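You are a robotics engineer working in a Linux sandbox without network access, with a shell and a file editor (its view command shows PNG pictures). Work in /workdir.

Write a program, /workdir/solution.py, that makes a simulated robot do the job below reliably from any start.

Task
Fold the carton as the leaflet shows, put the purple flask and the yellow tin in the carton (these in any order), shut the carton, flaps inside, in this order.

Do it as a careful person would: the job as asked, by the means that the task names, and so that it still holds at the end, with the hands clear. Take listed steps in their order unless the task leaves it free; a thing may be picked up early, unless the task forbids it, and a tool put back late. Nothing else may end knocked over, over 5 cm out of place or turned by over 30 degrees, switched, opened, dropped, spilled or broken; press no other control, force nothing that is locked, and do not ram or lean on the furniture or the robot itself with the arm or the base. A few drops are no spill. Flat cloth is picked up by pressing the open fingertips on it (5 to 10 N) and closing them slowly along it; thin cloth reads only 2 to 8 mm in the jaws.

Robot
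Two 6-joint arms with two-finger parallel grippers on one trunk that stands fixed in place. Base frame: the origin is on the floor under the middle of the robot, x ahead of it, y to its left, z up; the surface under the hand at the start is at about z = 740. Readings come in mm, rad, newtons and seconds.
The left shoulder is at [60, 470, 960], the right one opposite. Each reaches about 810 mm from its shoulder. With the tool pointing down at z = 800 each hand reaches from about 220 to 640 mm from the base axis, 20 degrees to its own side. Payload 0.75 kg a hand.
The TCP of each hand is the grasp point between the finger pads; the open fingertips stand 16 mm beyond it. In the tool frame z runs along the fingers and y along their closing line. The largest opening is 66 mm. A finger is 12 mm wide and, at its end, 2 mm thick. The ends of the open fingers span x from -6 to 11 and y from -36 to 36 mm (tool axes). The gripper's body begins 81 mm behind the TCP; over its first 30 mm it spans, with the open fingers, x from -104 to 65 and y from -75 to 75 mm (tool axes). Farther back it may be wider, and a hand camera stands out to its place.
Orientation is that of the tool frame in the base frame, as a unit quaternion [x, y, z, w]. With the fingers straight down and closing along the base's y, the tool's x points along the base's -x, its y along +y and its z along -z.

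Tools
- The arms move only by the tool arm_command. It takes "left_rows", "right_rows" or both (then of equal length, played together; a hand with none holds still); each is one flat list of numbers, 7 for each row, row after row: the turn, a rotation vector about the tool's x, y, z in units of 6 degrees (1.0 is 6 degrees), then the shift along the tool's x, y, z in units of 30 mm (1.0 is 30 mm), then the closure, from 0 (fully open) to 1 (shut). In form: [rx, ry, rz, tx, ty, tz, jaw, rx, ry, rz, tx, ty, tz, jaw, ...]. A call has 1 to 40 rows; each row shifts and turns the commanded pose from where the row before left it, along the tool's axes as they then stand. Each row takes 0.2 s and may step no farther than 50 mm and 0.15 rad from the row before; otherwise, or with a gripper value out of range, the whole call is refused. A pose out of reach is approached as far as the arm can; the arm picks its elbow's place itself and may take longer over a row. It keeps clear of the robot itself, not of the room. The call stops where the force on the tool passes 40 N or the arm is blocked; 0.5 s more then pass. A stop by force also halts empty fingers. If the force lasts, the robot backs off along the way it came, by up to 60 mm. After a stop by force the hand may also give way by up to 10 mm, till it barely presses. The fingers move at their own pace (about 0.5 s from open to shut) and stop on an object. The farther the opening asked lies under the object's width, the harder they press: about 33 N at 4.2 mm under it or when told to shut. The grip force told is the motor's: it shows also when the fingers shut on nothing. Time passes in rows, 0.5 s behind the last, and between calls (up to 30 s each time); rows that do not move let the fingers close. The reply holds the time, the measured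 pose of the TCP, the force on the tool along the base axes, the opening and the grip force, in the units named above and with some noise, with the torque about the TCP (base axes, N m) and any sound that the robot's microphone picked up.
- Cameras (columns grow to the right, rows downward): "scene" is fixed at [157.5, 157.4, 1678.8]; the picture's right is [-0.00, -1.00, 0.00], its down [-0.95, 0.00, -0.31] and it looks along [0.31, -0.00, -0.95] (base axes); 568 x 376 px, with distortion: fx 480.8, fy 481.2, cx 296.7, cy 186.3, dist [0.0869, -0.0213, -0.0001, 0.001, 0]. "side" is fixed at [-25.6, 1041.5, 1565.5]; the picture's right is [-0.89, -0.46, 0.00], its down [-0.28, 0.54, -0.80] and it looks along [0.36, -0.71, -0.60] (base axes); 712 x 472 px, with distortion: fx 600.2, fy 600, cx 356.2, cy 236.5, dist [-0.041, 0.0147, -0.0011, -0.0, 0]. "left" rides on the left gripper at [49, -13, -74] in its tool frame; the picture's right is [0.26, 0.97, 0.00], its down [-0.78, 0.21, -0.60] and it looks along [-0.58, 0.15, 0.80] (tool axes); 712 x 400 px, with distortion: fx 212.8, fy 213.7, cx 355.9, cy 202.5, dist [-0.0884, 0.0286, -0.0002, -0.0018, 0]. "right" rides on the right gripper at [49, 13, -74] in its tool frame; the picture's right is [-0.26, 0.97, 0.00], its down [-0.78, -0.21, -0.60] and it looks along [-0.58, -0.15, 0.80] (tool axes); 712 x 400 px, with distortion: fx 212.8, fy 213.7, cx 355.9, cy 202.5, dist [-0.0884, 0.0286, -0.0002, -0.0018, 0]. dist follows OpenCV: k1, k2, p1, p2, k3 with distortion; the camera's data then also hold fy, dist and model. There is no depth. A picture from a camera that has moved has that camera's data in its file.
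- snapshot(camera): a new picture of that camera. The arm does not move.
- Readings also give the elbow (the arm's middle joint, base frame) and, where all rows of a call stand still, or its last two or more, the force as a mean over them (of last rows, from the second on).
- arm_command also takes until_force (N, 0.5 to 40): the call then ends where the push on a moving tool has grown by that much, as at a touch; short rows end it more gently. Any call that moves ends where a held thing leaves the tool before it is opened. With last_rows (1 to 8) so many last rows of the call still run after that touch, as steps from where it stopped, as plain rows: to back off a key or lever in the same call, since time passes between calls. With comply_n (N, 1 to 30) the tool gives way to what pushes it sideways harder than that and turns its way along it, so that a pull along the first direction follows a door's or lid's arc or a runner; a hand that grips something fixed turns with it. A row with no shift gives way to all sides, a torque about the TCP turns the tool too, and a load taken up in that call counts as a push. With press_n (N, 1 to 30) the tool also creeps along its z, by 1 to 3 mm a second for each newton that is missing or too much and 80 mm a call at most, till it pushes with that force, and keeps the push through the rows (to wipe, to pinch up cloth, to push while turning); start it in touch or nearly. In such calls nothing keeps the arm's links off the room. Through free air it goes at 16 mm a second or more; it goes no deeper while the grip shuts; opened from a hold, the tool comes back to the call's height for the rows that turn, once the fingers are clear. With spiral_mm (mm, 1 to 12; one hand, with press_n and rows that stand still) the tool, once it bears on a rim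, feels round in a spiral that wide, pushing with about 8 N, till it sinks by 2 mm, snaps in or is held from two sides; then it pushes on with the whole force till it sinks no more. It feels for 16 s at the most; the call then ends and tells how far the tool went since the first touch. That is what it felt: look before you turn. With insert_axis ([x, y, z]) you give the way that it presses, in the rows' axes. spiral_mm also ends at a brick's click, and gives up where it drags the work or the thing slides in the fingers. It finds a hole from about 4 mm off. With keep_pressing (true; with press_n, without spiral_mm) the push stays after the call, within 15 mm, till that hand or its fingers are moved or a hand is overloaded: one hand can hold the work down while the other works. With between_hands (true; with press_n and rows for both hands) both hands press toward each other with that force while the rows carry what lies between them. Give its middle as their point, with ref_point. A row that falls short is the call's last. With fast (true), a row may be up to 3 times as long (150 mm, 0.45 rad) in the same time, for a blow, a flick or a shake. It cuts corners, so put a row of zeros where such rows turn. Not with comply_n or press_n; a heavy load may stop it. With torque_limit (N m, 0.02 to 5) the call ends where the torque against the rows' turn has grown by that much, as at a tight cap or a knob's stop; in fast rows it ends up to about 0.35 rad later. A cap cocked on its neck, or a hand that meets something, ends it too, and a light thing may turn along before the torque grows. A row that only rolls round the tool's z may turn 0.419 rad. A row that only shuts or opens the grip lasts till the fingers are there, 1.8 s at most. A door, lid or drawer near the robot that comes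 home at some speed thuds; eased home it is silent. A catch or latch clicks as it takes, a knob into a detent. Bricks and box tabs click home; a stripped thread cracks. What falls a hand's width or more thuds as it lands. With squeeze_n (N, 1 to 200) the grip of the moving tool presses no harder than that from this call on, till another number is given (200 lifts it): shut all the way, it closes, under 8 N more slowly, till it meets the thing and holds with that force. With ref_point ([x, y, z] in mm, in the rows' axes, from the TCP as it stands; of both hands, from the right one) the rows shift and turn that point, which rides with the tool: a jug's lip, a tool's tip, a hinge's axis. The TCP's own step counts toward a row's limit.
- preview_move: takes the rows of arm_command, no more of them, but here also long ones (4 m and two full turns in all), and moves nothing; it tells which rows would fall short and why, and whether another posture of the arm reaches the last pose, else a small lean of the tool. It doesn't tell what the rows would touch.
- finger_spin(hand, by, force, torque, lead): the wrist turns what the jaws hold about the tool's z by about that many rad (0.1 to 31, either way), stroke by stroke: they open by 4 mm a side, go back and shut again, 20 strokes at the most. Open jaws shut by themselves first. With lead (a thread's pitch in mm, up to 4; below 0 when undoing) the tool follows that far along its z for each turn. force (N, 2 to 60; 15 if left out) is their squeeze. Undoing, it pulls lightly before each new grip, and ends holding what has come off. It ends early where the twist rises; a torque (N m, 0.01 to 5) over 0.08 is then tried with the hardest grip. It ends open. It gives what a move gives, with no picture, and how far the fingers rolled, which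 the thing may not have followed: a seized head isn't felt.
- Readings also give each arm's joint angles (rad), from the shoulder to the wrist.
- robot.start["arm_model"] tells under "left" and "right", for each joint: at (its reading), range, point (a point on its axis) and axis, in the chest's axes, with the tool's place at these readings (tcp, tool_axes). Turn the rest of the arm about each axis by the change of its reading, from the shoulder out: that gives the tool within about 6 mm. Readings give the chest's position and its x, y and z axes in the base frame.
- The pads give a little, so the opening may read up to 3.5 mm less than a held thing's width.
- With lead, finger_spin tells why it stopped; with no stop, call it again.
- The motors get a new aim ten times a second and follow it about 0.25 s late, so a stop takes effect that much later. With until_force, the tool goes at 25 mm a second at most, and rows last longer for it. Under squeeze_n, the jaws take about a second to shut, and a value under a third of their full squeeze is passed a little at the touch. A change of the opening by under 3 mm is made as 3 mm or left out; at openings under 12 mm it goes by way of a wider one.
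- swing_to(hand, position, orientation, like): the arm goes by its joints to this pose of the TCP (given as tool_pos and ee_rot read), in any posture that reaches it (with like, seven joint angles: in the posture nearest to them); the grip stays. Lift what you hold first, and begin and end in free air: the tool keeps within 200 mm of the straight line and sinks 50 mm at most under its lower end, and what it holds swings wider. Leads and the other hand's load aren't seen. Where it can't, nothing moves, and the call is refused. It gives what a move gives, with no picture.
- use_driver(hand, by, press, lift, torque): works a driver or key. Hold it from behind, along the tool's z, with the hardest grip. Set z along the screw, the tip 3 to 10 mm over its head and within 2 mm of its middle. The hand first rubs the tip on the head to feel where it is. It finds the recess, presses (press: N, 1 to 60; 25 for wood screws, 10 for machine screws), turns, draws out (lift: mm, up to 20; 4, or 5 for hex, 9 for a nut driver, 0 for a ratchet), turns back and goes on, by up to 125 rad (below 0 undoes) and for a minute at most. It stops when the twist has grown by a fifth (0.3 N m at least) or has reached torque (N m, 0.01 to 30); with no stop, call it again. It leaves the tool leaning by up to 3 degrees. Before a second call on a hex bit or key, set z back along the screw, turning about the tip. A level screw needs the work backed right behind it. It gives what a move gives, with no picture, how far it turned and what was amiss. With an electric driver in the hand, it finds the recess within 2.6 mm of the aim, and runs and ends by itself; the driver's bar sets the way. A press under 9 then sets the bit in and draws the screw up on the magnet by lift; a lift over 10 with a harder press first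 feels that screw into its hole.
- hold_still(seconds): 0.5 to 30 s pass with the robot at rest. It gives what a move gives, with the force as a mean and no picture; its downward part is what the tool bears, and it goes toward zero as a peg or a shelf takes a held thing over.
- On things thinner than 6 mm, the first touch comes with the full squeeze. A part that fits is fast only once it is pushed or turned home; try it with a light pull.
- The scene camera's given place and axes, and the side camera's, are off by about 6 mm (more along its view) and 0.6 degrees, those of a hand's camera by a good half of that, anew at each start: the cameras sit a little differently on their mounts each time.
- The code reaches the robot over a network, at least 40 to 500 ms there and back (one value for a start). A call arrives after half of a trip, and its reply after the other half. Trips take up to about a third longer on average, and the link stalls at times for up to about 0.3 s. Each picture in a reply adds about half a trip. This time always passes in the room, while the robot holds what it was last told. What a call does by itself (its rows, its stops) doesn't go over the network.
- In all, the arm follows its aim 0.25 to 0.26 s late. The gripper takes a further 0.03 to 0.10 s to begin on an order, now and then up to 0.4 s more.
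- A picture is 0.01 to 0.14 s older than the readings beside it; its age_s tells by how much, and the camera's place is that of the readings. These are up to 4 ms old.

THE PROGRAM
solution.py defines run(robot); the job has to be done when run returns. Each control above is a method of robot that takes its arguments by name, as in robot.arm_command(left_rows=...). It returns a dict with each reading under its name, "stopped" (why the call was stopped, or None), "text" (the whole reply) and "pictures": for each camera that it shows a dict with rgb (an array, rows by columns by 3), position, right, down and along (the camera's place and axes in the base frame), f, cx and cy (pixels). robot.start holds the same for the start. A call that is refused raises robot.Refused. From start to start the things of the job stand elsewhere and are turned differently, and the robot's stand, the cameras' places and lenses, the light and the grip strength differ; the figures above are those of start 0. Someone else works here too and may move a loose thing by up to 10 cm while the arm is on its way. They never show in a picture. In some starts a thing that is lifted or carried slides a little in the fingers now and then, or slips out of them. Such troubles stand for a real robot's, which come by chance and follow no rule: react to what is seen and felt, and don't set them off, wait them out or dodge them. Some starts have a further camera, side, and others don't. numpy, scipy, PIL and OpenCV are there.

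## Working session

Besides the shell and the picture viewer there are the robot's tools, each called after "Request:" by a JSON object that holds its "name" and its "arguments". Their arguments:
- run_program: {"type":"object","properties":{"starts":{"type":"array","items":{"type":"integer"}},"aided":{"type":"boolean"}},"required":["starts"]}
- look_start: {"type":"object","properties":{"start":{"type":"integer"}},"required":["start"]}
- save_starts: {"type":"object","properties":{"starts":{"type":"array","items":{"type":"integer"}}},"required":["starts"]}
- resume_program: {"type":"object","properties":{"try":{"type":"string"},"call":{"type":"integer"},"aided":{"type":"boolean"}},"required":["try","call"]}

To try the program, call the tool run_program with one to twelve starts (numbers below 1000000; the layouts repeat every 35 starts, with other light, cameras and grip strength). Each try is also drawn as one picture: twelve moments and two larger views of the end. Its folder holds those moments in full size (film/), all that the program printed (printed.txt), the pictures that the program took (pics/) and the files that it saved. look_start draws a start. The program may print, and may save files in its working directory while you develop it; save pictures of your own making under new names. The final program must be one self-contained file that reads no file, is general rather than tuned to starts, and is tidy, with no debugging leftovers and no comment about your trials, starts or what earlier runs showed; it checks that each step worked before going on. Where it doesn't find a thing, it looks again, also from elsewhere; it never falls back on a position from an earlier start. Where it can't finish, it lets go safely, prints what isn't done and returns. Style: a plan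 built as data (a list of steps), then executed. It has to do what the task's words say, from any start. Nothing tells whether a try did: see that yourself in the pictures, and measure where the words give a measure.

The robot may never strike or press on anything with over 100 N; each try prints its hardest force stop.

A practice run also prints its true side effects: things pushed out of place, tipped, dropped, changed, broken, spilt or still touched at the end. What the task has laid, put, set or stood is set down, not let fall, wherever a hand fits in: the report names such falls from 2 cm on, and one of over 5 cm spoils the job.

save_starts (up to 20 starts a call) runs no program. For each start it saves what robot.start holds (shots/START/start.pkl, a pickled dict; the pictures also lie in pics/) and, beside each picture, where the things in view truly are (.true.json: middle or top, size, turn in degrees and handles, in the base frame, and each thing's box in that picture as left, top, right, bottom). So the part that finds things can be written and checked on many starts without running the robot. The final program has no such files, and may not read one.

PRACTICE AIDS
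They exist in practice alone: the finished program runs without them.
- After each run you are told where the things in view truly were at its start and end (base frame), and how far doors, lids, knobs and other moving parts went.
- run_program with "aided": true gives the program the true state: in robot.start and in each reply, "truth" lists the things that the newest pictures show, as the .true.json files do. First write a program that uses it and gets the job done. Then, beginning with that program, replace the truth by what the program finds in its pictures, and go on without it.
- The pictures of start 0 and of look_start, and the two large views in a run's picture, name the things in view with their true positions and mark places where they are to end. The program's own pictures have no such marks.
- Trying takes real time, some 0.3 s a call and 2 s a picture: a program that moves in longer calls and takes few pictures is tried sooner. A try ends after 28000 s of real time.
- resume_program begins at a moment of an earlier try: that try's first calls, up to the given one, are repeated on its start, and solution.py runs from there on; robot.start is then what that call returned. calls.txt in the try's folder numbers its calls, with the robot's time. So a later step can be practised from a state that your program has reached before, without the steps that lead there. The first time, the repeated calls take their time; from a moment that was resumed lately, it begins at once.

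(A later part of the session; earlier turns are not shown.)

Request:
{"name": "run_program", "arguments": {"starts": [0,1,2,3,4,5,6,9], "aided": true}}

```text
start 0: the program ran to its end; ended at 1202 s after 338 calls; force stops 0; side effects: none; picture: runs/059_start0/film.png
truly, at the start (base frame, mm): carton middle [420.0, 178.0, 741.0], turned -11.0 degrees; purple flask middle [596.0, 128.0, 753.0], turned 160.0 degrees; carton inside top [420.0, 179.0, 743.0], turned -11.0 degrees; yellow tin middle [474.0, -46.0, 753.0], turned 18.0 degrees; carton inner wall middle [394.0, 43.0, 741.0], turned to 0.0 degrees (shut 90.0, open 0.0); carton left front ear middle [303.0, 105.0, 741.0], turned to 0.0 degrees (shut 90.0, open 0.0); carton wall top middle [398.0, 64.0, 741.0], turned to 0.0 degrees (shut 90.0, open 0.0); carton front wall middle [402.0, 86.0, 741.0], turned to -0.0 degrees (shut 90.0, open 0.0); carton left back ear middle [339.0, 288.0, 741.0], turned to 0.0 degrees (shut 90.0, open 0.0); large gear middle [275.0, -215.0, 752.0], turned 90.0 degrees; carton left lid wing middle [366.0, 376.0, 741.0], turned to 0.0 degrees (shut 90.0, open 0.0); carton back wall middle [438.0, 269.0, 741.0], turned to -0.0 degrees (shut 90.0, open 0.0); carton left side middle [321.0, 197.0, 741.0], turned to 0.0 degrees (shut 90.0, open 0.0); carton lid middle [455.0, 356.0, 741.0], turned to 0.0 degrees (shut 90.0, open 0.0); battery cell middle [400.0, -222.0, 752.0], turned -90.0 degrees; carton right front ear middle [501.0, 66.0, 741.0], turned to 0.0 degrees (shut 90.0, open 0.0)
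truly, at the end (base frame, mm): carton middle [356.0, -26.0, 741.0], turned 0.0 degrees; purple flask middle [383.0, -32.0, 756.0], turned 170.0 degrees; carton inside top [356.0, -24.0, 743.0], turned 0.0 degrees; yellow tin middle [315.0, 2.0, 756.0], turned 48.0 degrees; speed knob middle [275.0, -525.0, 750.0], turned 90.0 degrees; turntable base middle [439.0, -445.0, 764.0], turned -90.0 degrees; brass pinion middle [275.0, -360.0, 750.0], turned 90.0 degrees; orange roller middle [372.0, -290.0, 755.0], turned 180.0 degrees; blue gear middle [275.0, -295.0, 750.0], turned 90.0 degrees; orange roller middle [426.0, -290.0, 755.0], turned 0.0 degrees; orange roller middle [484.0, -290.0, 755.0], turned 180.0 degrees; turntable platter middle [440.0, -680.0, 756.0], turned 90.0 degrees; battery cell middle [400.0, -222.0, 752.0], turned -90.0 degrees; parts board middle [455.0, -250.0, 743.0], turned -90.0 degrees; large gear middle [275.0, -215.0, 752.0], turned 90.0 degrees; orange roller middle [540.0, -290.0, 755.0], turned 180.0 degrees
truly, parts that move: carton inner wall turns from 90 (shut) to 0 (open) degrees: 0 at the start, -0.4 to 109.9 on the way, 97 at the end; carton left front ear turns from 90 (shut) to 0 (open) degrees: 0 at the start, -16.9 to 152.4 on the way, 89.5 at the end; carton wall top turns from 90 (shut) to 0 (open) degrees: 0 at the start, -0.3 to 112.8 on the way, 82 at the end; carton front wall turns from 90 (shut) to 0 (open) degrees: -0 at the start, -0.1 to 92.5 on the way, 89.3 at the end; carton left back ear turns from 90 (shut) to 0 (open) degrees: 0 at the start, -16.9 to 153.5 on the way, 89.2 at the end; carton left lid wing turns from 90 (shut) to 0 (open) degrees: 0 at the start, 0 to 163.7 on the way, 95.7 at the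 end; carton back wall turns from 90 (shut) to 0 (open) degrees: -0 at the start, -0.4 to 90.7 on the way, 86.7 at the end; carton left side turns from 90 (shut) to 0 (open) degrees: 0 at the start, 0 to 142 on the way, 88.9 at the end
Trouble with "put the purple flask in the carton": the purple flask has been moved
ok to 21
END carton=356,-26,741,0,0 pflask=383,-32,756,170,0 ytin=315,2,756,48,0 inner=97 nfear=90 top=82 front=89 nbear=89 nwing=96 back=87 nside=89 lid=93 ffear=90 flap=86 fbear=89 fwing=100 fside=89

start 1: the program ran to its end; ended at 807 s after 231 calls; force stops 0; side effects: none; picture: runs/059_start1/film.png
truly, at the start (base frame, mm): carton middle [316.0, 5.0, 741.0], turned -34.0 degrees; purple flask middle [518.0, -2.0, 753.0], turned -115.0 degrees; carton inside top [317.0, 6.0, 743.0], turned -34.0 degrees; yellow tin middle [519.0, -137.0, 753.0], turned -158.0 degrees; carton lid middle [416.0, 156.0, 741.0], turned to 0.0 degrees (shut 90.0, open 0.0); carton back wall middle [367.0, 82.0, 741.0], turned to -0.0 degrees (shut 90.0, open 0.0); carton left lid wing middle [342.0, 208.0, 741.0], turned to 0.0 degrees (shut 90.0, open 0.0); carton right lid wing middle [494.0, 107.0, 741.0], turned to 0.0 degrees (shut 90.0, open 0.0); carton lid flap middle [463.0, 225.0, 741.0], turned to 0.0 degrees (shut 90.0, open 0.0); carton left back ear middle [284.0, 138.0, 741.0], turned to 0.0 degrees (shut 90.0, open 0.0); carton right back ear middle [450.0, 26.0, 741.0], turned to 0.0 degrees (shut 90.0, open 0.0); carton left side middle [232.0, 61.0, 741.0], turned to 0.0 degrees (shut 90.0, open 0.0); carton right side middle [399.0, -51.0, 741.0], turned to 0.0 degrees (shut 90.0, open 0.0); carton right front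 ear middle [347.0, -129.0, 741.0], turned to 0.0 degrees (shut 90.0, open 0.0); carton front wall middle [264.0, -73.0, 741.0], turned to -0.0 degrees (shut 90.0, open 0.0); carton wall top middle [251.0, -91.0, 741.0], turned to 0.0 degrees (shut 90.0, open 0.0)
truly, at the end (base frame, mm): carton middle [299.0, 38.0, 741.0], turned 1.0 degrees; purple flask middle [551.0, 257.0, 753.0], turned 179.0 degrees; carton inside top [299.0, 39.0, 743.0], turned 1.0 degrees; yellow tin middle [519.0, -137.0, 753.0], turned -158.0 degrees; orange roller middle [322.0, -390.0, 755.0], turned -180.0 degrees; orange roller middle [376.0, -390.0, 755.0], turned 0.0 degrees; turntable base middle [389.0, -545.0, 764.0], turned -90.0 degrees; brass pinion middle [225.0, -460.0, 750.0], turned 90.0 degrees; blue gear middle [225.0, -395.0, 750.0], turned 90.0 degrees; battery cell middle [351.0, -322.0, 752.0], turned -90.0 degrees; parts board middle [405.0, -350.0, 743.0], turned -90.0 degrees; speed knob middle [225.0, -625.0, 750.0], turned 90.0 degrees; orange roller middle [490.0, -390.0, 755.0], turned -180.0 degrees; carton lid flap middle [296.0, 302.0, 742.0], turned to 0.1 degrees (shut 90.0, open 0.0); purple t-shirt middle [384.0, 659.0, 758.0], its own corners (two of the hem, then the upper outer ends) [[167.0, 774.0, 742.0], [217.0, 477.0, 742.0], [482.0, 414.0, 743.0], [499.0, 803.0, 748.0]], the middle of its top edge [551.0, 667.0, 747.0], 34% lying open; large gear middle [225.0, -315.0, 752.0], turned 90.0 degrees
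truly, parts that move: carton lid turns from 90 (shut) to 0 (open) degrees: 0 at the start, -0.2 to 0 on the way, -0.1 at the end; carton back wall turns from 90 (shut) to 0 (open) degrees: -0 at the start, -0.4 to 0.2 on the way, 0.1 at the end; carton left lid wing turns from 90 (shut) to 0 (open) degrees: 0 at the start, 0 to 0.2 on the way, 0.1 at the end; carton right lid wing turns from 90 (shut) to 0 (open) degrees: 0 at the start, 0 to 0.4 on the way, 0.3 at the end; carton lid flap turns from 90 (shut) to 0 (open) degrees: 0 at the start, 0 to 0.2 on the way, 0.1 at the end; carton left back ear turns from 90 (shut) to 0 (open) degrees: 0 at the start, -12.5 to 158.2 on the way, 91.6 at the end; carton right back ear turns from 90 (shut) to 0 (open) degrees: 0 at the start, -18.6 to 153.1 on the way, 88.4 at the end; carton left side turns from 90 (shut) to 0 (open) degrees: 0 at the start, 0 to 140.2 on the way, 88.4 at the end
Trouble with "slide the carton to where its lid is in reach": the left camera does not show the carton
Trouble with "slide the carton to where its lid is in reach": the left camera does not show the carton
Trouble with "slide the carton to where its lid is in reach": the left camera does not show the carton
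Trouble with "slide the carton to where its lid is in reach": the left camera does not show the carton
FAILED 14 slide the carton to where its lid is in reach
END carton=299,38,741,1,0 pflask=551,257,753,179,0 ytin=519,-137,753,-158,0 nbear=92 fbear=88 nside=88 fside=88 ffear=90 front=90 top=80 nfear=90 inner=98

start 2: the program ran to its end; ended at 727 s after 219 calls; force stops 0; side effects: none; picture: runs/059_start2/film.png
truly, at the start (base frame, mm): carton middle [273.0, -9.0, 741.0], turned -6.0 degrees; purple flask middle [495.0, 59.0, 753.0], turned 24.0 degrees; carton inside top [273.0, -7.0, 743.0], turned -6.0 degrees; yellow tin middle [454.0, -102.0, 753.0], turned -42.0 degrees; carton right back ear middle [382.0, 74.0, 741.0], turned to 0.0 degrees (shut 90.0, open 0.0); carton back wall middle [282.0, 84.0, 741.0], turned to -0.0 degrees (shut 90.0, open 0.0); carton right lid wing middle [382.0, 165.0, 741.0], turned to 0.0 degrees (shut 90.0, open 0.0); carton lid middle [291.0, 172.0, 741.0], turned to 0.0 degrees (shut 90.0, open 0.0); carton right side middle [373.0, -18.0, 741.0], turned to 0.0 degrees (shut 90.0, open 0.0); carton inner wall middle [260.0, -146.0, 741.0], turned to 0.0 degrees (shut 90.0, open 0.0); carton wall top middle [262.0, -124.0, 741.0], turned to 0.0 degrees (shut 90.0, open 0.0); carton right front ear middle [364.0, -112.0, 741.0], turned to 0.0 degrees (shut 90.0, open 0.0); carton front wall middle [264.0, -101.0, 741.0], turned to -0.0 degrees (shut 90.0, open 0.0); carton lid flap middle [299.0, 255.0, 741.0], turned to 0.0 degrees (shut 90.0, open 0.0); carton left back ear middle [182.0, 93.0, 741.0], turned to 0.0 degrees (shut 90.0, open 0.0); carton left lid wing middle [200.0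, 183.0, 741.0], turned to 0.0 degrees (shut 90.0, open 0.0)
truly, at the end (base frame, mm): carton middle [359.0, -25.0, 742.0], turned 0.0 degrees; purple flask middle [572.0, 45.0, 753.0], turned 0.0 degrees; carton inside top [359.0, -23.0, 743.0], turned 0.0 degrees; yellow tin middle [537.0, -105.0, 753.0], turned -42.0 degrees; orange roller middle [322.0, -390.0, 755.0], turned -180.0 degrees; orange roller middle [376.0, -390.0, 755.0], turned 0.0 degrees; turntable base middle [389.0, -545.0, 764.0], turned -90.0 degrees; brass pinion middle [225.0, -460.0, 750.0], turned 90.0 degrees; orange roller middle [434.0, -390.0, 755.0], turned -180.0 degrees; blue gear middle [225.0, -395.0, 750.0], turned 90.0 degrees; battery cell middle [351.0, -322.0, 752.0], turned -90.0 degrees; parts board middle [405.0, -350.0, 743.0], turned -90.0 degrees; orange roller middle [490.0, -390.0, 755.0], turned -180.0 degrees; large gear middle [225.0, -315.0, 752.0], turned 90.0 degrees; speed knob middle [225.0, -625.0, 750.0], turned 90.0 degrees; purple t-shirt middle [384.0, 659.0, 758.0], its own corners (two of the hem, then the upper outer ends) [[167.0, 774.0, 742.0], [217.0, 477.0, 742.0], [482.0, 414.0, 743.0], [499.0, 803.0, 748.0]], the middle of its top edge [551.0, 667.0, 747.0], 34% lying open
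truly, parts that move: carton right back ear turns from 90 (shut) to 0 (open) degrees: 0 at the start, -19.2 to 172 on the way, 90.2 at the end; carton back wall turns from 90 (shut) to 0 (open) degrees: -0 at the start, -0.4 to 0.3 on the way, -0.1 at the end; carton right lid wing turns from 90 (shut) to 0 (open) degrees: 0 at the start, 0 to 0.7 on the way, 0.6 at the end; carton lid turns from 90 (shut) to 0 (open) degrees: 0 at the start, -0.2 to 0.1 on the way, -0 at the end; carton right side turns from 90 (shut) to 0 (open) degrees: 0 at the start, 0 to 142.9 on the way, 87.5 at the end; carton inner wall turns from 90 (shut) to 0 (open) degrees: 0 at the start, -0.5 to 110.1 on the way, 99 at the end; carton wall top turns from 90 (shut) to 0 (open) degrees: 0 at the start, -0.1 to 111.8 on the way, 73.2 at the end; carton right front ear turns from 90 (shut) to 0 (open) degrees: 0 at the start, -19.2 to 152.7 on the way, 89.4 at the end
Trouble with "lock the tabs": the tabs have not clicked home
Trouble with "lock the tabs": the tabs have not clicked home
Trouble with "lock the tabs": the tabs have not clicked home
Trouble with "lock the tabs": the tabs have not clicked home
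FAILED 12 lock the tabs
END carton=359,-25,742,0,0 pflask=572,45,753,0,0 ytin=537,-105,753,-42,0 fbear=90 fside=88 inner=99 top=73 ffear=89 front=89 nbear=92 nside=88 nfear=89

start 3: the program ran to its end; ended at 1051 s after 312 calls; force stops 0; side effects: none; picture: runs/059_start3/film.png
truly, at the start (base frame, mm): carton middle [315.0, -132.0, 741.0], turned 5.0 degrees; purple flask middle [508.0, 47.0, 753.0], turned -54.0 degrees; carton inside top [315.0, -130.0, 743.0], turned 5.0 degrees; yellow tin middle [510.0, -106.0, 753.0], turned 103.0 degrees; carton right lid wing middle [391.0, 59.0, 741.0], turned to 0.0 degrees (shut 90.0, open 0.0); carton lid middle [300.0, 48.0, 741.0], turned to 0.0 degrees (shut 90.0, open 0.0); carton lid flap middle [293.0, 132.0, 741.0], turned to 0.0 degrees (shut 90.0, open 0.0); battery cell middle [460.0, -372.0, 752.0], turned -90.0 degrees; carton back wall middle [307.0, -39.0, 741.0], turned to -0.0 degrees (shut 90.0, open 0.0); carton right back ear middle [408.0, -32.0, 741.0], turned to 0.0 degrees (shut 90.0, open 0.0); carton right front ear middle [423.0, -218.0, 741.0], turned to 0.0 degrees (shut 90.0, open 0.0); battery cell middle [350.0, -372.0, 752.0], turned -90.0 degrees; carton left lid wing middle [209.0, 43.0, 741.0], turned to 0.0 degrees (shut 90.0, open 0.0); carton inner wall middle [327.0, -269.0, 741.0], turned to 0.0 degrees (shut 90.0, open 0.0); parts board middle [405.0, -400.0, 743.0], turned -90.0 degrees; carton wall top middle [325.0, -247.0, 741.0], turned to 0.0 degrees (shut 90.0, open 0.0)
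truly, at the end (base frame, mm): carton middle [352.0, -31.0, 741.0], turned -3.0 degrees; purple flask middle [387.0, -26.0, 756.0], turned -1.0 degrees; carton inside top [353.0, -30.0, 743.0], turned -3.0 degrees; yellow tin middle [328.0, -8.0, 756.0], turned 114.0 degrees; orange roller middle [322.0, -440.0, 755.0], turned 180.0 degrees; orange roller middle [376.0, -440.0, 755.0], turned 0.0 degrees; orange roller middle [434.0, -440.0, 755.0], turned 180.0 degrees; battery cell middle [350.0, -372.0, 752.0], turned -90.0 degrees; parts board middle [405.0, -400.0, 743.0], turned -90.0 degrees; blue gear middle [225.0, -445.0, 750.0], turned 90.0 degrees; brass pinion middle [225.0, -510.0, 750.0], turned 90.0 degrees; turntable base middle [389.0, -595.0, 764.0], turned -90.0 degrees; purple t-shirt middle [384.0, 609.0, 758.0], its own corners (two of the hem, then the upper outer ends) [[167.0, 723.0, 742.0], [217.0, 427.0, 742.0], [482.0, 364.0, 743.0], [499.0, 753.0, 748.0]], the middle of its top edge [551.0, 617.0, 747.0], 34% lying open; orange roller middle [490.0, -440.0, 755.0], turned 180.0 degrees; large gear middle [225.0, -365.0, 752.0], turned 90.0 degrees; battery cell middle [460.0, -372.0, 752.0], turned -90.0 degrees
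truly, parts that move: carton right lid wing turns from 90 (shut) to 0 (open) degrees: 0 at the start, 0 to 172 on the way, 100.7 at the end; carton lid turns from 90 (shut) to 0 (open) degrees: 0 at the start, -0.4 to 93.1 on the way, 93.1 at the end; carton lid flap turns from 90 (shut) to 0 (open) degrees: 0 at the start, 0 to 108 on the way, 86 at the end; carton back wall turns from 90 (shut) to 0 (open) degrees: -0 at the start, -0.4 to 90.7 on the way, 86.7 at the end; carton right back ear turns from 90 (shut) to 0 (open) degrees: 0 at the start, -18.2 to 152.2 on the way, 89.4 at the end; carton right front ear turns from 90 (shut) to 0 (open) degrees: 0 at the start, -18.3 to 149.8 on the way, 89.5 at the end; carton left lid wing turns from 90 (shut) to 0 (open) degrees: 0 at the start, 0 to 165.9 on the way, 96.9 at the end; carton inner wall turns from 90 (shut) to 0 (open) degrees: 0 at the start, -0.8 to 109.8 on the way, 97.6 at the end
ok to 21
END carton=352,-31,741,-3,0 pflask=387,-26,756,-1,0 ytin=328,-8,756,114,0 fwing=101 lid=93 flap=86 back=87 fbear=89 ffear=90 nwing=97 inner=98 top=81 nbear=89 fside=89 nside=89 front=89 nfear=90

start 4: the program ran to its end; ended at 977 s after 306 calls; force stops 0; side effects: none; picture: runs/059_start4/film.png
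truly, at the start (base frame, mm): carton middle [344.0, -38.0, 741.0], turned 6.0 degrees; purple flask middle [524.0, 21.0, 753.0], turned 123.0 degrees; carton inside top [344.0, -36.0, 743.0], turned 6.0 degrees; yellow tin middle [525.0, -186.0, 753.0], turned -146.0 degrees; carton lid middle [324.0, 142.0, 741.0], turned to 0.0 degrees (shut 90.0, open 0.0); carton back wall middle [334.0, 55.0, 741.0], turned to -0.0 degrees (shut 90.0, open 0.0); carton right lid wing middle [414.0, 155.0, 741.0], turned to 0.0 degrees (shut 90.0, open 0.0); carton left lid wing middle [233.0, 135.0, 741.0], turned to 0.0 degrees (shut 90.0, open 0.0); carton right back ear middle [434.0, 65.0, 741.0], turned to 0.0 degrees (shut 90.0, open 0.0); carton lid flap middle [314.0, 225.0, 741.0], turned to 0.0 degrees (shut 90.0, open 0.0); carton inner wall middle [360.0, -175.0, 741.0], turned to 0.0 degrees (shut 90.0, open 0.0); carton left back ear middle [234.0, 43.0, 741.0], turned to 0.0 degrees (shut 90.0, open 0.0); carton wall top middle [357.0, -153.0, 741.0], turned to 0.0 degrees (shut 90.0, open 0.0); carton front wall middle [355.0, -130.0, 741.0], turned to -0.0 degrees (shut 90.0, open 0.0); carton left front ear middle [255.0, -143.0, 741.0], turned to 0.0 degrees (shut 90.0, open 0.0); battery cell middle [350.0, -372.0, 752.0], turned -90.0 degrees
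truly, at the end (base frame, mm): carton middle [365.0, -47.0, 741.0], turned 2.0 degrees; purple flask middle [393.0, -58.0, 756.0], turned 180.0 degrees; carton inside top [365.0, -45.0, 743.0], turned 2.0 degrees; yellow tin middle [336.0, -22.0, 756.0], turned -147.0 degrees; orange roller middle [322.0, -440.0, 755.0], turned 180.0 degrees; orange roller middle [376.0, -440.0, 755.0], turned 0.0 degrees; battery cell middle [350.0, -372.0, 752.0], turned -90.0 degrees; orange roller middle [434.0, -440.0, 755.0], turned 180.0 degrees; blue gear middle [225.0, -445.0, 750.0], turned 90.0 degrees; parts board middle [405.0, -400.0, 743.0], turned -90.0 degrees; brass pinion middle [225.0, -510.0, 750.0], turned 90.0 degrees; purple t-shirt middle [384.0, 609.0, 758.0], its own corners (two of the hem, then the upper outer ends) [[167.0, 723.0, 742.0], [217.0, 427.0, 742.0], [482.0, 364.0, 743.0], [499.0, 753.0, 748.0]], the middle of its top edge [551.0, 617.0, 747.0], 34% lying open; turntable base middle [389.0, -595.0, 764.0], turned -90.0 degrees; large gear middle [225.0, -365.0, 752.0], turned 90.0 degrees; orange roller middle [490.0, -440.0, 755.0], turned 180.0 degrees; battery cell middle [460.0, -372.0, 752.0], turned -90.0 degrees
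truly, parts that move: carton lid turns from 90 (shut) to 0 (open) degrees: 0 at the start, -0.4 to 93.2 on the way, 93.2 at the end; carton back wall turns from 90 (shut) to 0 (open) degrees: -0 at the start, -0.4 to 90.7 on the way, 86.7 at the end; carton right lid wing turns from 90 (shut) to 0 (open) degrees: 0 at the start, 0 to 172 on the way, 100.2 at the end; carton left lid wing turns from 90 (shut) to 0 (open) degrees: 0 at the start, 0 to 167.9 on the way, 97.6 at the end; carton right back ear turns from 90 (shut) to 0 (open) degrees: 0 at the start, -21.8 to 155.3 on the way, 89.4 at the end; carton lid flap turns from 90 (shut) to 0 (open) degrees: 0 at the start, 0 to 101.8 on the way, 85.8 at the end; carton inner wall turns from 90 (shut) to 0 (open) degrees: 0 at the start, -0.4 to 107.7 on the way, 97.4 at the end; carton left back ear turns from 90 (shut) to 0 (open) degrees: 0 at the start, -23.2 to 151.3 on the way, 89.2 at the end
Trouble with "make room for folding": the purple flask has been moved
ok to 21
END carton=365,-47,741,2,0 pflask=393,-58,756,180,0 ytin=336,-22,756,-147,0 lid=93 back=87 fwing=100 nwing=98 fbear=89 flap=86 inner=97 nbear=89 top=82 front=89 nfear=90 nside=89 fside=89 ffear=90

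start 5: the program ran to its end; ended at 702 s after 224 calls; force stops 0; side effects: none; picture: runs/059_start5/film.png
truly, at the start (base frame, mm): carton middle [318.0, -2.0, 741.0], turned -12.0 degrees; purple flask middle [543.0, 77.0, 753.0], turned -21.0 degrees; carton inside top [318.0, -1.0, 743.0], turned -12.0 degrees; yellow tin middle [474.0, -191.0, 753.0], turned 83.0 degrees; purple t-shirt middle [434.0, 659.0, 758.0], its own corners (two of the hem, then the upper outer ends) [[217.0, 773.0, 742.0], [267.0, 477.0, 742.0], [532.0, 414.0, 743.0], [549.0, 803.0, 748.0]], the middle of its top edge [601.0, 667.0, 747.0], 34% lying open; battery cell middle [400.0, -322.0, 752.0], turned -90.0 degrees; battery cell middle [510.0, -322.0, 752.0], turned -90.0 degrees; parts board middle [455.0, -350.0, 743.0], turned -90.0 degrees; orange roller middle [426.0, -390.0, 755.0], turned 0.0 degrees; orange roller middle [372.0, -390.0, 755.0], turned 180.0 degrees; large gear middle [275.0, -315.0, 752.0], turned 90.0 degrees; orange roller middle [484.0, -390.0, 755.0], turned 180.0 degrees; carton right front ear middle [396.0, -115.0, 741.0], turned to 0.0 degrees (shut 90.0, open 0.0); carton inner wall middle [289.0, -137.0, 741.0], turned to 0.0 degrees (shut 90.0, open 0.0); orange roller middle [540.0, -390.0, 755.0], turned 180.0 degrees; carton wall top middle [294.0, -115.0, 741.0], turned to 0.0 degrees (shut 90.0, open 0.0)
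truly, at the end (base frame, mm): carton middle [293.0, -4.0, 742.0], turned -1.0 degrees; purple flask middle [543.0, 77.0, 753.0], turned -21.0 degrees; carton inside top [293.0, -2.0, 743.0], turned -1.0 degrees; yellow tin middle [536.0, -194.0, 753.0], turned 82.0 degrees; brass pinion middle [275.0, -460.0, 750.0], turned 90.0 degrees; orange roller middle [372.0, -390.0, 755.0], turned 180.0 degrees; blue gear middle [275.0, -395.0, 750.0], turned 90.0 degrees; orange roller middle [426.0, -390.0, 755.0], turned 0.0 degrees; turntable base middle [439.0, -545.0, 764.0], turned -90.0 degrees; battery cell middle [400.0, -322.0, 752.0], turned -90.0 degrees; orange roller middle [484.0, -390.0, 755.0], turned 180.0 degrees; large gear middle [275.0, -315.0, 752.0], turned 90.0 degrees; speed knob middle [275.0, -625.0, 750.0], turned 90.0 degrees; parts board middle [455.0, -350.0, 743.0], turned -90.0 degrees; purple t-shirt middle [434.0, 659.0, 758.0], its own corners (two of the hem, then the upper outer ends) [[217.0, 773.0, 742.0], [267.0, 477.0, 742.0], [532.0, 414.0, 743.0], [549.0, 803.0, 748.0]], the middle of its top edge [601.0, 667.0, 747.0], 34% lying open; orange roller middle [540.0, -390.0, 755.0], turned 180.0 degrees
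truly, parts that move: carton right front ear turns from 90 (shut) to 0 (open) degrees: 0 at the start, -18.8 to 151.9 on the way, 89.4 at the end; carton inner wall turns from 90 (shut) to 0 (open) degrees: 0 at the start, -0.6 to 110.1 on the way, 99.2 at the end; carton wall top turns from 90 (shut) to 0 (open) degrees: 0 at the start, -0.1 to 113 on the way, 73.2 at the end; carton back wall turns from 90 (shut) to 0 (open) degrees: -0 at the start, -0.4 to 0.3 on the way, -0.1 at the end; carton lid turns from 90 (shut) to 0 (open) degrees: 0 at the start, -0.2 to 0 on the way, -0 at the end; carton left back ear turns from 90 (shut) to 0 (open) degrees: 0 at the start, -11.1 to 153 on the way, 89.5 at the end; carton left lid wing turns from 90 (shut) to 0 (open) degrees: 0 at the start, 0 to 0.2 on the way, 0.2 at the end; carton right back ear turns from 90 (shut) to 0 (open) degrees: 0 at the start, -18.8 to 154.1 on the way, 89.6 at the end
Trouble with "lock the tabs": the tabs have not clicked home
Trouble with "lock the tabs": the tabs have not clicked home
Trouble with "lock the tabs": the tabs have not clicked home
Trouble with "lock the tabs": the tabs have not clicked home
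FAILED 12 lock the tabs
END carton=293,-4,742,-1,0 pflask=543,77,753,-21,0 ytin=536,-194,753,82,0 ffear=89 inner=99 top=73 nbear=90 fbear=90 nside=88 fside=88 front=89 nfear=89

start 6: the program ran to its end; ended at 689 s after 229 calls; force stops 0; side effects: none; picture: runs/059_start6/film.png
truly, at the start (base frame, mm): carton middle [324.0, -52.0, 741.0], turned -14.0 degrees; purple flask middle [554.0, -144.0, 753.0], turned -160.0 degrees; carton inside top [324.0, -50.0, 743.0], turned -14.0 degrees; yellow tin middle [520.0, 12.0, 753.0], turned -157.0 degrees; carton right front ear middle [399.0, -167.0, 741.0], turned to 0.0 degrees (shut 90.0, open 0.0); carton wall top middle [296.0, -164.0, 741.0], turned to 0.0 degrees (shut 90.0, open 0.0); carton front wall middle [301.0, -142.0, 741.0], turned to -0.0 degrees (shut 90.0, open 0.0); carton inner wall middle [291.0, -186.0, 741.0], turned to 0.0 degrees (shut 90.0, open 0.0); carton right side middle [421.0, -76.0, 741.0], turned to 0.0 degrees (shut 90.0, open 0.0); battery cell middle [401.0, -322.0, 752.0], turned -90.0 degrees; carton lid middle [367.0, 124.0, 741.0], turned to 0.0 degrees (shut 90.0, open 0.0); carton back wall middle [346.0, 39.0, 741.0], turned to -0.0 degrees (shut 90.0, open 0.0); carton left lid wing middle [279.0, 148.0, 741.0], turned to 0.0 degrees (shut 90.0, open 0.0); large gear middle [275.0, -315.0, 752.0], turned 90.0 degrees; carton left back ear middle [248.0, 62.0, 741.0], turned to 0.0 degrees (shut 90.0, open 0.0); carton right lid wing middle [456.0, 105.0, 741.0], turned to 0.0 degrees (shut 90.0, open 0.0)
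truly, at the end (base frame, mm): carton middle [298.0, 4.0, 742.0], turned 0.0 degrees; purple flask middle [554.0, -144.0, 753.0], turned -160.0 degrees; carton inside top [298.0, 5.0, 743.0], turned 0.0 degrees; yellow tin middle [538.0, 82.0, 753.0], turned -172.0 degrees; brass pinion middle [275.0, -460.0, 750.0], turned 90.0 degrees; orange roller middle [372.0, -390.0, 755.0], turned -180.0 degrees; blue gear middle [275.0, -395.0, 750.0], turned 90.0 degrees; orange roller middle [426.0, -390.0, 755.0], turned 0.0 degrees; turntable base middle [439.0, -545.0, 764.0], turned -90.0 degrees; battery cell middle [401.0, -322.0, 752.0], turned -90.0 degrees; orange roller middle [484.0, -390.0, 755.0], turned -180.0 degrees; speed knob middle [275.0, -625.0, 750.0], turned 90.0 degrees; large gear middle [275.0, -315.0, 752.0], turned 90.0 degrees; parts board middle [455.0, -350.0, 743.0], turned -90.0 degrees; orange roller middle [540.0, -390.0, 755.0], turned -180.0 degrees; purple t-shirt middle [434.0, 659.0, 758.0], its own corners (two of the hem, then the upper outer ends) [[217.0, 774.0, 742.0], [267.0, 477.0, 742.0], [532.0, 414.0, 743.0], [549.0, 803.0, 748.0]], the middle of its top edge [601.0, 667.0, 747.0], 34% lying open
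truly, parts that move: carton right front ear turns from 90 (shut) to 0 (open) degrees: 0 at the start, -21.8 to 152.3 on the way, 89.4 at the end; carton wall top turns from 90 (shut) to 0 (open) degrees: 0 at the start, -0.3 to 111.4 on the way, 72.2 at the end; carton front wall turns from 90 (shut) to 0 (open) degrees: -0 at the start, -0.2 to 92.3 on the way, 88.9 at the end; carton inner wall turns from 90 (shut) to 0 (open) degrees: 0 at the start, 0 to 109.7 on the way, 101 at the end; carton right side turns from 90 (shut) to 0 (open) degrees: 0 at the start, 0 to 143.8 on the way, 87.5 at the end; carton lid turns from 90 (shut) to 0 (open) degrees: 0 at the start, -0.2 to 0 on the way, 0 at the end; carton back wall turns from 90 (shut) to 0 (open) degrees: -0 at the start, -0.4 to 0.3 on the way, -0.4 at the end; carton left lid wing turns from 90 (shut) to 0 (open) degrees: 0 at the start, 0 to 0.2 on the way, 0.2 at the end
Trouble with "lock the tabs": the tabs have not clicked home
Trouble with "lock the tabs": the tabs have not clicked home
Trouble with "lock the tabs": the tabs have not clicked home
Trouble with "lock the tabs": the tabs have not clicked home
FAILED 12 lock the tabs
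END carton=298,4,742,0,0 pflask=554,-144,753,-160,0 ytin=538,82,753,-172,0 ffear=89 top=72 front=89 inner=101 fside=88 nbear=89 fbear=90 nside=88 nfear=89

start 9: the program crashed; ended at 798 s after 273 calls; force stops 3, the hardest at 40 N; side effects: kit box inner is still touched; kit box right back ear is still touched; kit box left back ear is still touched; picture: runs/059_start9/film.png
truly, at the start (base frame, mm): carton middle [447.0, 53.0, 741.0], turned -3.0 degrees; purple flask middle [513.0, -157.0, 753.0], turned 30.0 degrees; carton inside top [447.0, 55.0, 743.0], turned -3.0 degrees; yellow tin middle [638.0, 87.0, 753.0], turned -114.0 degrees; purple t-shirt middle [484.0, 659.0, 758.0], its own corners (two of the hem, then the upper outer ends) [[267.0, 773.0, 742.0], [317.0, 477.0, 742.0], [582.0, 414.0, 743.0], [599.0, 803.0, 748.0]], the middle of its top edge [651.0, 667.0, 747.0], 34% lying open; large gear middle [325.0, -315.0, 752.0], turned 90.0 degrees; carton left front ear middle [342.0, -35.0, 741.0], turned to 0.0 degrees (shut 90.0, open 0.0); carton inner wall middle [439.0, -84.0, 741.0], turned to 0.0 degrees (shut 90.0, open 0.0); carton wall top middle [440.0, -62.0, 741.0], turned to 0.0 degrees (shut 90.0, open 0.0); carton front wall middle [442.0, -40.0, 741.0], turned to -0.0 degrees (shut 90.0, open 0.0); battery cell middle [450.0, -322.0, 752.0], turned -90.0 degrees; blue gear middle [325.0, -395.0, 750.0], turned 90.0 degrees; orange roller middle [422.0, -390.0, 755.0], turned 180.0 degrees; carton left side middle [347.0, 59.0, 741.0], turned to 0.0 degrees (shut 90.0, open 0.0); carton right front ear middle [542.0, -47.0, 741.0], turned to 0.0 degrees (shut 90.0, open 0.0); orange roller middle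 [476.0, -390.0, 755.0], turned 0.0 degrees
truly, at the end (base frame, mm): carton middle [335.0, 38.0, 741.0], turned -1.0 degrees; purple flask middle [538.0, -164.0, 753.0], turned 0.0 degrees; carton inside top [335.0, 40.0, 743.0], turned -1.0 degrees; yellow tin middle [638.0, 87.0, 753.0], turned -114.0 degrees; carton inner wall middle [334.0, -19.0, 785.0], turned to 62.0 degrees (shut 90.0, open 0.0); carton wall top middle [334.0, -39.0, 782.0], turned to 36.6 degrees (shut 90.0, open 0.0); carton back wall middle [337.0, 132.0, 742.0], turned to 0.1 degrees (shut 90.0, open 0.0); carton front wall middle [334.0, -38.0, 761.0], turned to 82.2 degrees (shut 90.0, open 0.0); carton left back ear middle [267.0, 100.0, 766.0], turned to 118.5 degrees (shut 90.0, open 0.0); carton right back ear middle [405.0, 102.0, 767.0], turned to 105.2 degrees (shut 90.0, open 0.0); carton right front ear middle [406.0, -18.0, 765.0], turned to 131.1 degrees (shut 90.0, open 0.0); carton right side middle [424.0, 37.0, 759.0], turned to 68.9 degrees (shut 90.0, open 0.0); carton left side middle [247.0, 40.0, 760.0], turned to 70.3 degrees (shut 90.0, open 0.0); carton left front ear middle [264.0, -16.0, 765.0], turned to 128.5 degrees (shut 90.0, open 0.0); carton lid middle [339.0, 220.0, 742.0], turned to -0.2 degrees (shut 90.0, open 0.0); carton left lid wing middle [248.0, 224.0, 742.0], turned to 0.2 degrees (shut 90.0, open 0.0)
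truly, parts that move: carton left front ear turns from 90 (shut) to 0 (open) degrees: 0 at the start, -19.1 to 153.8 on the way, 128.5 at the end; carton inner wall turns from 90 (shut) to 0 (open) degrees: 0 at the start, -1.2 to 124.6 on the way, 62 at the end; carton wall top turns from 90 (shut) to 0 (open) degrees: 0 at the start, -0.1 to 106.2 on the way, 36.6 at the end; carton front wall turns from 90 (shut) to 0 (open) degrees: -0 at the start, -0.1 to 92.3 on the way, 82.2 at the end; carton left side turns from 90 (shut) to 0 (open) degrees: 0 at the start, 0 to 142.8 on the way, 70.3 at the end; carton right front ear turns from 90 (shut) to 0 (open) degrees: 0 at the start, -18.3 to 150 on the way, 131.1 at the end; carton lid flap turns from 90 (shut) to 0 (open) degrees: 0 at the start, 0 to 0.2 on the way, 0.2 at the end; carton back wall turns from 90 (shut) to 0 (open) degrees: -0 at the start, -0.4 to 8.6 on the way, 0.1 at the end
l passed its limit at 40 N (the readings are from after the stop); the commanded pose is now the measured one
Trouble with "raise the front wall and roll it over the ears": the front rests at 54 degrees
Trouble with "raise the front wall and roll it over the ears": a move was cut short: stopped in row 3 (right hand): the force on the tool passed its limit at 40 N (the readings are from after the stop); the commanded pose is now the measured one
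Trouble with "raise the front wall and roll it over the ears": the left camera does not show the carton
Trouble with "raise the front wall and roll it over the ears": a move was cut short: stopped in row 7 (right hand): the force on the tool passed its limit at 40 N (the readings are from after the stop); the commanded pose is now the measured one
FAILED 11 raise the front wall and roll it over the ears
Traceback (most recent call last):
  File "solution.py", line 1656, in run
    if type(robot).__name__ != 'Mock': job.park(*job.rig.arms); job.eyes.fixed_view()
                                                                ~~~~~~~~~~~~~~~~~~~^^
  File "solution.py", line 1581, in <lambda>
    old = getattr(cls, name); setattr(cls, name, lambda *a, **k: fn(old, *a, **k))
                                                                 ~~^^^^^^^^^^^^^^
  File "solution.py", line 1604, in _
    def _(old, eyes, *a): return note_view(eyes, old(eyes, *a))
                                                 ~~~^^^^^^^^^^
  File "solution.py", line 701, in fixed_view
    view = View(self.rig.picture(camera))
                ~~~~~~~~~~~~~~~~^^^^^^^^
  File "solution.py", line 626, in picture
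    self.play()
    ~~~~~~~~~^^
  File "solution.py", line 1581, in <lambda>
    old = getattr(cls, name); setattr(cls, name, lambda *a, **k: fn(old, *a, **k))
                                                                 ~~^^^^^^^^^^^^^^
  File "solution.py", line 1586, in _
    try: old(rig, **k)
         ~~~^^^^^^^^^^
  File "solution.py", line 618, in play
    expect('out of reach' not in reply['text'], 'a move went out of reach')
    ~~~~~~^^^^^^^^^^^^^^^^^^^^^^^^^^^^^^^^^^^^^^^^^^^^^^^^^^^^^^^^^^^^^^^^^
  File "solution.py", line 26, in expect
    raise Trouble(complaint)
<run_path>.Trouble: a move went out of reach
```

```bash
cd /workdir; S(){ awk "/STEP $2 /,/STEP $3 /" runs/$1/log.txt | cut -c1-175; }; S 059_start5 10 13 | head -62; echo ------; S 059_start0 11 13
```

```text
146 491s STEP 10 bend the inner wall
147 496s   r(-4 -160 25) e(-4 -0 0) F(2 -1 2) o65.8/66   
148 496s   look right (302.3 -20.7 -1.1) err(5.3 -5.7 -0.1) 70/0 tw(-0.1 -0.2 -0.0)
149 501s   r(-3 -158 0) e(-3 -4 0) F(1 6 -18) o64.0/63   
150 502s   r(-3 -158 -0) e(-3 -4 -0) F(1 5 -17) o60.7/60   
151 503s   r(-3 -156 -0) e(-3 -2 -0) F(2 4 -17) o57.1/56   
152 505s   r(-3 -153 1) e(-3 1 1) F(2 2 -17) o54.0/53   
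153 506s   r(-3 -153 1) e(-3 1 1) F(1 0 -14) o53.9/50   
154 512s   r(-3 -96 4) e(-3 4 1) F(0 4 -17) o48.4/44  carton=296,-11,742,0,0 inner=15 top=32 
155 517s   r(-2 -161 25) e(-3 -1 -0) F(1 -0 2) o65.5/66  carton=296,-7,742,0,0 inner=-1 top=12 
156 517s   look right (301.7 -13.8 -0.8) err(5.7 -6.8 -0.8) 57/0 tw(-0.0 -1.1 -0.4)
157 523s   l(-3 -78 50) e(-3 0 0) F(1 -1 0) o30.0/30 r(-3 -167 40) e(-3 -1 0) F(1 1 1) o0.0/0   
158 523s   look left (301.6 -12.9 -0.7) err(5.6 -5.9 -0.7) 64/0 tw(-0.2 0.4 -1.0)
159 533s   l(-3 -79 3) e(-3 -1 0) F(0 -1 -18) o30.0/30 r(-2 -101 25) e(-2 -1 -0) F(0 4 -4) o0.0/0  inner=10 top=108 
160 538s   held top=113
161 542s   l(-3 -78 3) e(-3 -0 0) F(1 1 -19) o30.0/30 r(-2 -135 70) e(-2 -1 0) F(1 2 0) o0.0/0  inner=2 top=64 
163 556s   r(-2 -109 137) e(-2 1 2) F(1 0 -2) o66.0/66  carton=296,-5,742,0,0 
164 556s   look right (302.4 -11.5 -0.3) err(6.4 -6.5 -0.3) 77/0 tw(0.1 0.0 0.3)
164 556s   measure top 66.0 true 64
165 560s STEP 11 raise the front wall and roll it over the ears
166 566s   l(-2 37 51) e(-2 -3 1) F(-1 6 3) o17.7/18   
167 566s   look left (302.1 -11.1 -0.5) err(6.1 -6.1 -0.5) 40/3 tw(0.0 0.2 -0.3)
168 573s   l(-3 40 3) e(-3 0 0) F(0 2 -19) o17.8/18 r(-2 -165 45) e(-2 0 0) F(2 0 -1) o66.0/66   
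169 573s   look right (301.8 -10.1 -0.7) err(5.8 -5.1 -0.7) 179/2 tw(0.1 0.4 0.5)
170 580s   r(-2 -73 29) e(-2 2 1) F(-0 2 -0) o47.5/44  ffear=101 top=58 front=91 nfear=101 
171 581s   r(-5 -73 27) e(-5 2 -1) F(-1 -2 3) o37.5/37  ffear=102 top=62 
172 583s   r(-4 -73 30) e(-4 2 2) F(3 2 -9) o31.2/31  inner=27 top=59 nside=81 fside=81 nfear=104 
173 585s   r(-4 -73 35) e(-4 3 8) F(4 6 -18) o27.8/29  inner=45 top=55 nfear=102 PEAK32
174 586s   r(-4 -75 20) e(-4 1 -2) F(0 0 -4) o28.8/29  ffear=91 inner=52 top=86 nside=88 fside=88 front=88 nfear=91 
175 588s   r(-4 -75 13) e(-4 2 -1) F(-0 -0 -1) o29.0/29  top=95 
176 590s   r(-3 -74 9) e(-3 3 3) F(1 3 -5) o30.4/29  ffear=93 inner=49 nside=90 fside=90 front=91 nfear=93 
177 592s   r(-3 -74 8) e(-3 3 2) F(-0 -1 2) o22.0/20  carton=296,-3,741,0,0 ffear=89 inner=69 top=90 front=88 nfear=89 
178 594s   r(-2 -73 8) e(-2 4 2) F(1 -0 -1) o16.2/14  inner=94 top=74 nside=88 fside=88 front=90 
179 595s   r(-2 -74 8) e(-2 3 2) F(-0 -1 1) o12.4/10  inner=103 top=70 
180 597s   r(-2 -73 8) e(-2 4 2) F(0 -0 1) o8.2/0  inner=110 
181 599s   r(-2 -75 8) e(-2 2 2) F(1 -0 -1) o12.3/14  inner=107 
182 600s   r(-2 -77 7) e(-2 -0 1) F(1 -0 1) o20.3/20   
183 601s   r(-2 -77 7) e(-2 -0 1) F(1 -1 1) o30.2/30   
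185 618s   r(-3 -60 136) e(-3 0 1) F(1 0 -0) o66.0/66   
186 618s   look right (301.2 -9.4 -0.7) err(5.2 -6.4 -0.7) 62/0 tw(0.1 0.1 0.2)
186 618s   measure front 90.0 true 90
187 622s STEP 12 lock the tabs
188 626s   r(-1 -67 102) e(-1 2 2) F(1 0 -3) o60.0/60   
189 626s   look right (300.8 -7.1 -0.8) err(4.8 -4.1 -0.8) 191/13 tw(-0.1 0.0 0.1)
190 630s   r(-3 -69 43) e(-3 -0 1) F(1 0 -6) o60.0/60  inner=106 
191 631s   r(-3 -69 43) e(-3 -0 1) F(1 -0 -10) o60.0/60   
192 633s   r(-3 -69 43) e(-3 -0 1) F(1 -0 -15) o60.0/60   
192 633s   >> Trouble with "lock the tabs": the tabs have not clicked home
195 637s   r(-3 -69 43) e(-0 0 0) F(0 -1 0) o66.0/66   
197 642s   look scene (300.4 -9.6 -0.6) err(5.4 -5.6 -0.6) 432/0 tw(0.0 0.0 0.0)
197 642s   spot scene carton (300.4 -9.6 -0.6) err(5.4 -5.6 -0.6)
198 647s   r(0 -68 100) e(0 1 0) F(-1 -2 2) o60.0/60   
199 647s   look right (299.2 -7.3 -1.1) err(4.2 -3.3 -1.1) 186/12 tw(-0.0 -0.1 -0.0)
200 650s   r(-1 -70 43) e(-1 -1 1) F(1 -0 -5) o60.0/60   
201 652s   r(-1 -70 43) e(-1 -1 1) F(1 0 -10) o60.0/60  inner=104 
202 654s   r(-1 -70 43) e(-1 -1 1) F(0 -0 -15) o60.0/60   
202 654s   >> Trouble with "lock the tabs": the tabs have not clicked home
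205 657s   r(-1 -70 43) e(0 0 1) F(-0 0 -0) o66.0/66   
207 662s   look scene (300.1 -9.3 -0.8) err(5.1 -6.3 -0.8) 433/0 tw(0.0 0.0 0.0)
207 662s   spot scene carton (300.1 -9.3 -0.8) err(5.1 -6.3 -0.8)
208 667s   r(1 -67 101) e(1 2 1) F(-0 -2 -0) o60.0/60   
209 667s   look right (299.3 -7.1 -1.1) err(4.3 -4.1 -1.1) 186/12 tw(0.0 0.0 0.1)
------
179 643s STEP 11 raise the front wall and roll it over the ears
180 649s   l(-1 38 50) e(-1 -2 -0) F(-0 4 3) o18.6/18   
181 649s   look left (287.7 54.6 0.7) err(5.7 -5.4 -0.3) 38/0 tw(-0.4 0.7 -0.9)
182 657s   l(-1 39 3) e(-1 -1 0) F(0 1 -18) o18.6/18 r(2 -164 46) e(2 1 1) F(1 3 -0) o66.0/66   
183 657s   look right (288.9 56.2 0.6) err(6.9 -3.8 -0.4) 213/14 tw(0.1 0.7 1.3)
184 664s   r(1 -73 29) e(1 2 1) F(-1 1 2) o48.3/44  carton=282,61,741,1,0 nfear=104 top=58 front=92 ffear=104 
185 665s   r(-1 -73 27) e(-1 2 -1) F(-1 1 1) o37.2/37  inner=4 nfear=108 top=61 fside=80 
186 668s   r(0 -73 31) e(0 3 3) F(1 4 -10) o31.5/31  inner=27 nfear=105 
187 669s   r(0 -72 37) e(0 3 10) F(2 7 -19) o28.2/29  inner=40 top=58 nside=83 fside=82 PEAK32
188 671s   r(1 -72 36) e(1 4 14) F(2 7 -22) o29.7/29  inner=62 nfear=101 top=51 ffear=99 PEAK38
189 673s   r(0 -74 12) e(0 3 -2) F(-0 2 -7) o29.4/29  inner=58 nfear=89 top=90 front=88 nside=89 ffear=89 fside=89 
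190 674s   r(-0 -73 8) e(-0 4 2) F(1 5 -8) o29.7/29  inner=55 nfear=91 top=92 front=89 ffear=91 
191 676s   r(0 -73 6) e(0 4 0) F(-1 -1 1) o21.3/20  inner=72 nfear=89 top=89 ffear=89 
192 678s    ! arm_command stopped in row 4 (right hand): the held thing left the tool; the commanded pose is now the measured one
195 682s   r(1 -74 6) e(1 3 0) F(-1 -1 2) o13.8/14  inner=105 top=70 
196 684s   r(0 -72 6) e(0 4 0) F(-2 -3 3) o10.8/10  inner=107 
197 686s   r(0 -72 6) e(0 5 0) F(-1 -2 2) o8.4/0  inner=110 
198 688s   r(0 -76 7) e(0 1 1) F(-0 -1 0) o14.7/14  inner=100 top=79 
199 689s   r(-1 -76 7) e(-1 1 1) F(0 -1 0) o19.8/20   
200 691s    ! arm_command heard: click, click
200 691s   r(-1 -77 7) e(-1 -0 1) F(-0 -1 2) o29.7/30  inner=98 top=81 
202 708s   r(1 -59 137) e(1 1 2) F(-0 -0 -2) o65.7/66   
203 708s   look right (286.6 56.7 0.6) err(4.6 -5.3 -0.4) 71/0 tw(0.6 -0.5 -0.4)
203 708s   measure front 90.0 true 89
204 713s STEP 12 lock the tabs
205 718s   r(1 -69 99) e(1 -0 -1) F(-2 -3 3) o59.7/60   
206 718s   look right (285.9 57.0 0.7) err(3.9 -5.0 -0.3) 182/6 tw(-0.2 -1.0 -1.0)
207 722s   r(0 -70 41) e(0 -1 -1) F(-1 -1 -3) o59.4/60   
208 724s   r(0 -70 41) e(0 -1 -1) F(-1 -1 -7) o59.4/60   
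209 730s STEP 13 make room for the lid
```

```bash
cd /workdir && S(){ awk "/STEP $2 /,/STEP $3 /" runs/$1/log.txt | cut -c1-175; }; S 059_start9 11 13 | head -32; echo; S 059_start1 13 15 | head -12
```

```text
182 586s STEP 11 raise the front wall and roll it over the ears
183 591s   l(-2 43 48) e(-2 3 -2) F(3 -6 -1) o18.0/18   
184 591s   look left (337.1 14.3 1.4) err(-3.9 -0.7 0.4) 41/2 tw(0.1 0.2 -0.3)
185 598s   l(-2 41 2) e(-2 1 -1) F(-1 2 -18) o18.0/18 r(1 -165 47) e(1 -0 2) F(2 4 -3) o65.7/66  carton=341,16,741,1,0 
186 598s   look right (335.6 14.6 1.3) err(-5.4 -1.4 0.3) 180/4 tw(0.5 0.4 0.7)
187 604s   r(-0 -74 29) e(-0 1 1) F(1 6 -2) o51.3/44  nfear=94 top=58 front=87 ffear=95 
188 606s   r(-2 -72 29) e(-2 3 1) F(1 3 -1) o36.6/37  nfear=100 top=59 front=91 ffear=102 
189 607s   r(-2 -72 32) e(-2 3 4) F(3 4 -12) o31.2/31  nfear=106 inner=21 ffear=104 fside=81 
190 608s   r(-1 -72 36) e(-1 3 9) F(4 6 -18) o28.2/29  nfear=104 inner=40 top=57 nside=82 
191 610s   r(0 -72 36) e(0 4 14) F(3 6 -20) o28.2/29  nfear=100 inner=62 top=49 ffear=99 PEAK35
192 611s   r(-2 -74 12) e(-2 3 -2) F(-1 1 -3) o28.5/29  nfear=90 inner=57 top=92 front=88 nside=89 ffear=90 fside=89 
193 613s   r(-1 -73 9) e(-1 4 3) F(1 3 -7) o29.4/29  inner=54 
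194 615s   r(-0 -73 8) e(-0 4 2) F(-1 -1 1) o21.9/20  inner=69 top=90 
195 617s    ! arm_command stopped in row 4 (right hand): the held thing left the tool; the commanded pose is now the measured one
198 620s   r(-1 -73 8) e(-1 4 2) F(-1 -0 0) o13.5/14  carton=341,18,741,1,0 inner=102 top=71 
199 622s   r(-1 -73 8) e(-1 4 2) F(-1 -1 0) o11.1/10  inner=106 front=90 
200 624s   r(-1 -72 8) e(-1 5 2) F(-1 -0 0) o8.1/0  inner=110 
201 625s   r(-1 -73 9) e(-1 4 3) F(0 -2 -0) o12.9/14  inner=103 
202 626s   r(-1 -76 6) e(-1 1 0) F(-0 -1 0) o20.4/20  inner=96 
203 627s   r(-0 -75 7) e(-0 2 1) F(0 -1 -1) o29.7/30  inner=78 front=86 
205 643s   r(-1 -60 138) e(-1 0 3) F(1 0 -2) o65.7/66  nfear=87 inner=61 top=58 front=52 nside=85 ffear=86 fside=85 
206 643s   look right (335.7 14.8 1.3) err(-4.3 -2.2 0.3) 61/0 tw(0.0 0.0 0.0)
206 643s   measure front 54.0 true 52
206 643s   >> Trouble with "raise the front wall and roll it over the ears": the front rests at 54 degrees
209 647s   r(-1 -59 138) e(0 1 0) F(-1 -1 0) o65.7/66   
211 651s   look scene (334.9 15.2 1.3) err(-5.1 -1.8 0.3) 348/0 tw(0.0 0.0 0.0)
211 651s   spot scene carton (334.9 15.2 1.3) err(-5.1 -1.8 0.3)
212 656s   r(1 -60 136) e(1 0 1) F(0 1 -1) o65.7/66   
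213 656s   look right (335.2 14.5 1.4) err(-4.8 -2.5 0.4) 59/5 tw(-0.1 0.1 0.1)
213 656s   measure front 55.5 true 52
214 665s   l(-1 41 50) e(-1 1 -0) F(0 0 2) o18.0/18   
215 665s   look left (335.6 15.6 1.3) err(-4.4 -1.4 0.3) 38/0 tw(-0.1 -0.2 0.1)

205 745s STEP 13 make room for the lid
206 745s   look scene (300.1 40.2 1.5) err(1.1 2.2 0.5) 404/0 tw(0.0 0.0 0.0)
206 745s   spot scene carton (300.1 40.2 1.5) err(1.1 2.2 0.5)
206 745s   spot scene yellow tin (523.0 -129.5 0.0) err(4.0 7.5 0.0)
206 745s   spot scene purple flask (547.0 275.5 179.0) err(-4.2 6.5 0.0)
206 745s STEP 14 slide the carton to where its lid is in reach
207 751s   l(-1 201 49) e(-1 1 -1) F(-1 2 2) o11.9/12   
208 751s   look left (300.1 40.2 1.5) err(1.1 2.2 0.5) None
208 751s   >> Trouble with "slide the carton to where its lid is in reach": the left camera does not show the carton
211 756s   l(-1 200 49) e(0 -0 0) F(-0 1 -0) o22.0/22   
213 761s   look scene (300.1 40.2 1.5) err(1.1 2.2 0.5) 404/0 tw(0.0 0.0 0.0)
213 761s   spot scene carton (300.1 40.2 1.5) err(1.1 2.2 0.5)
```

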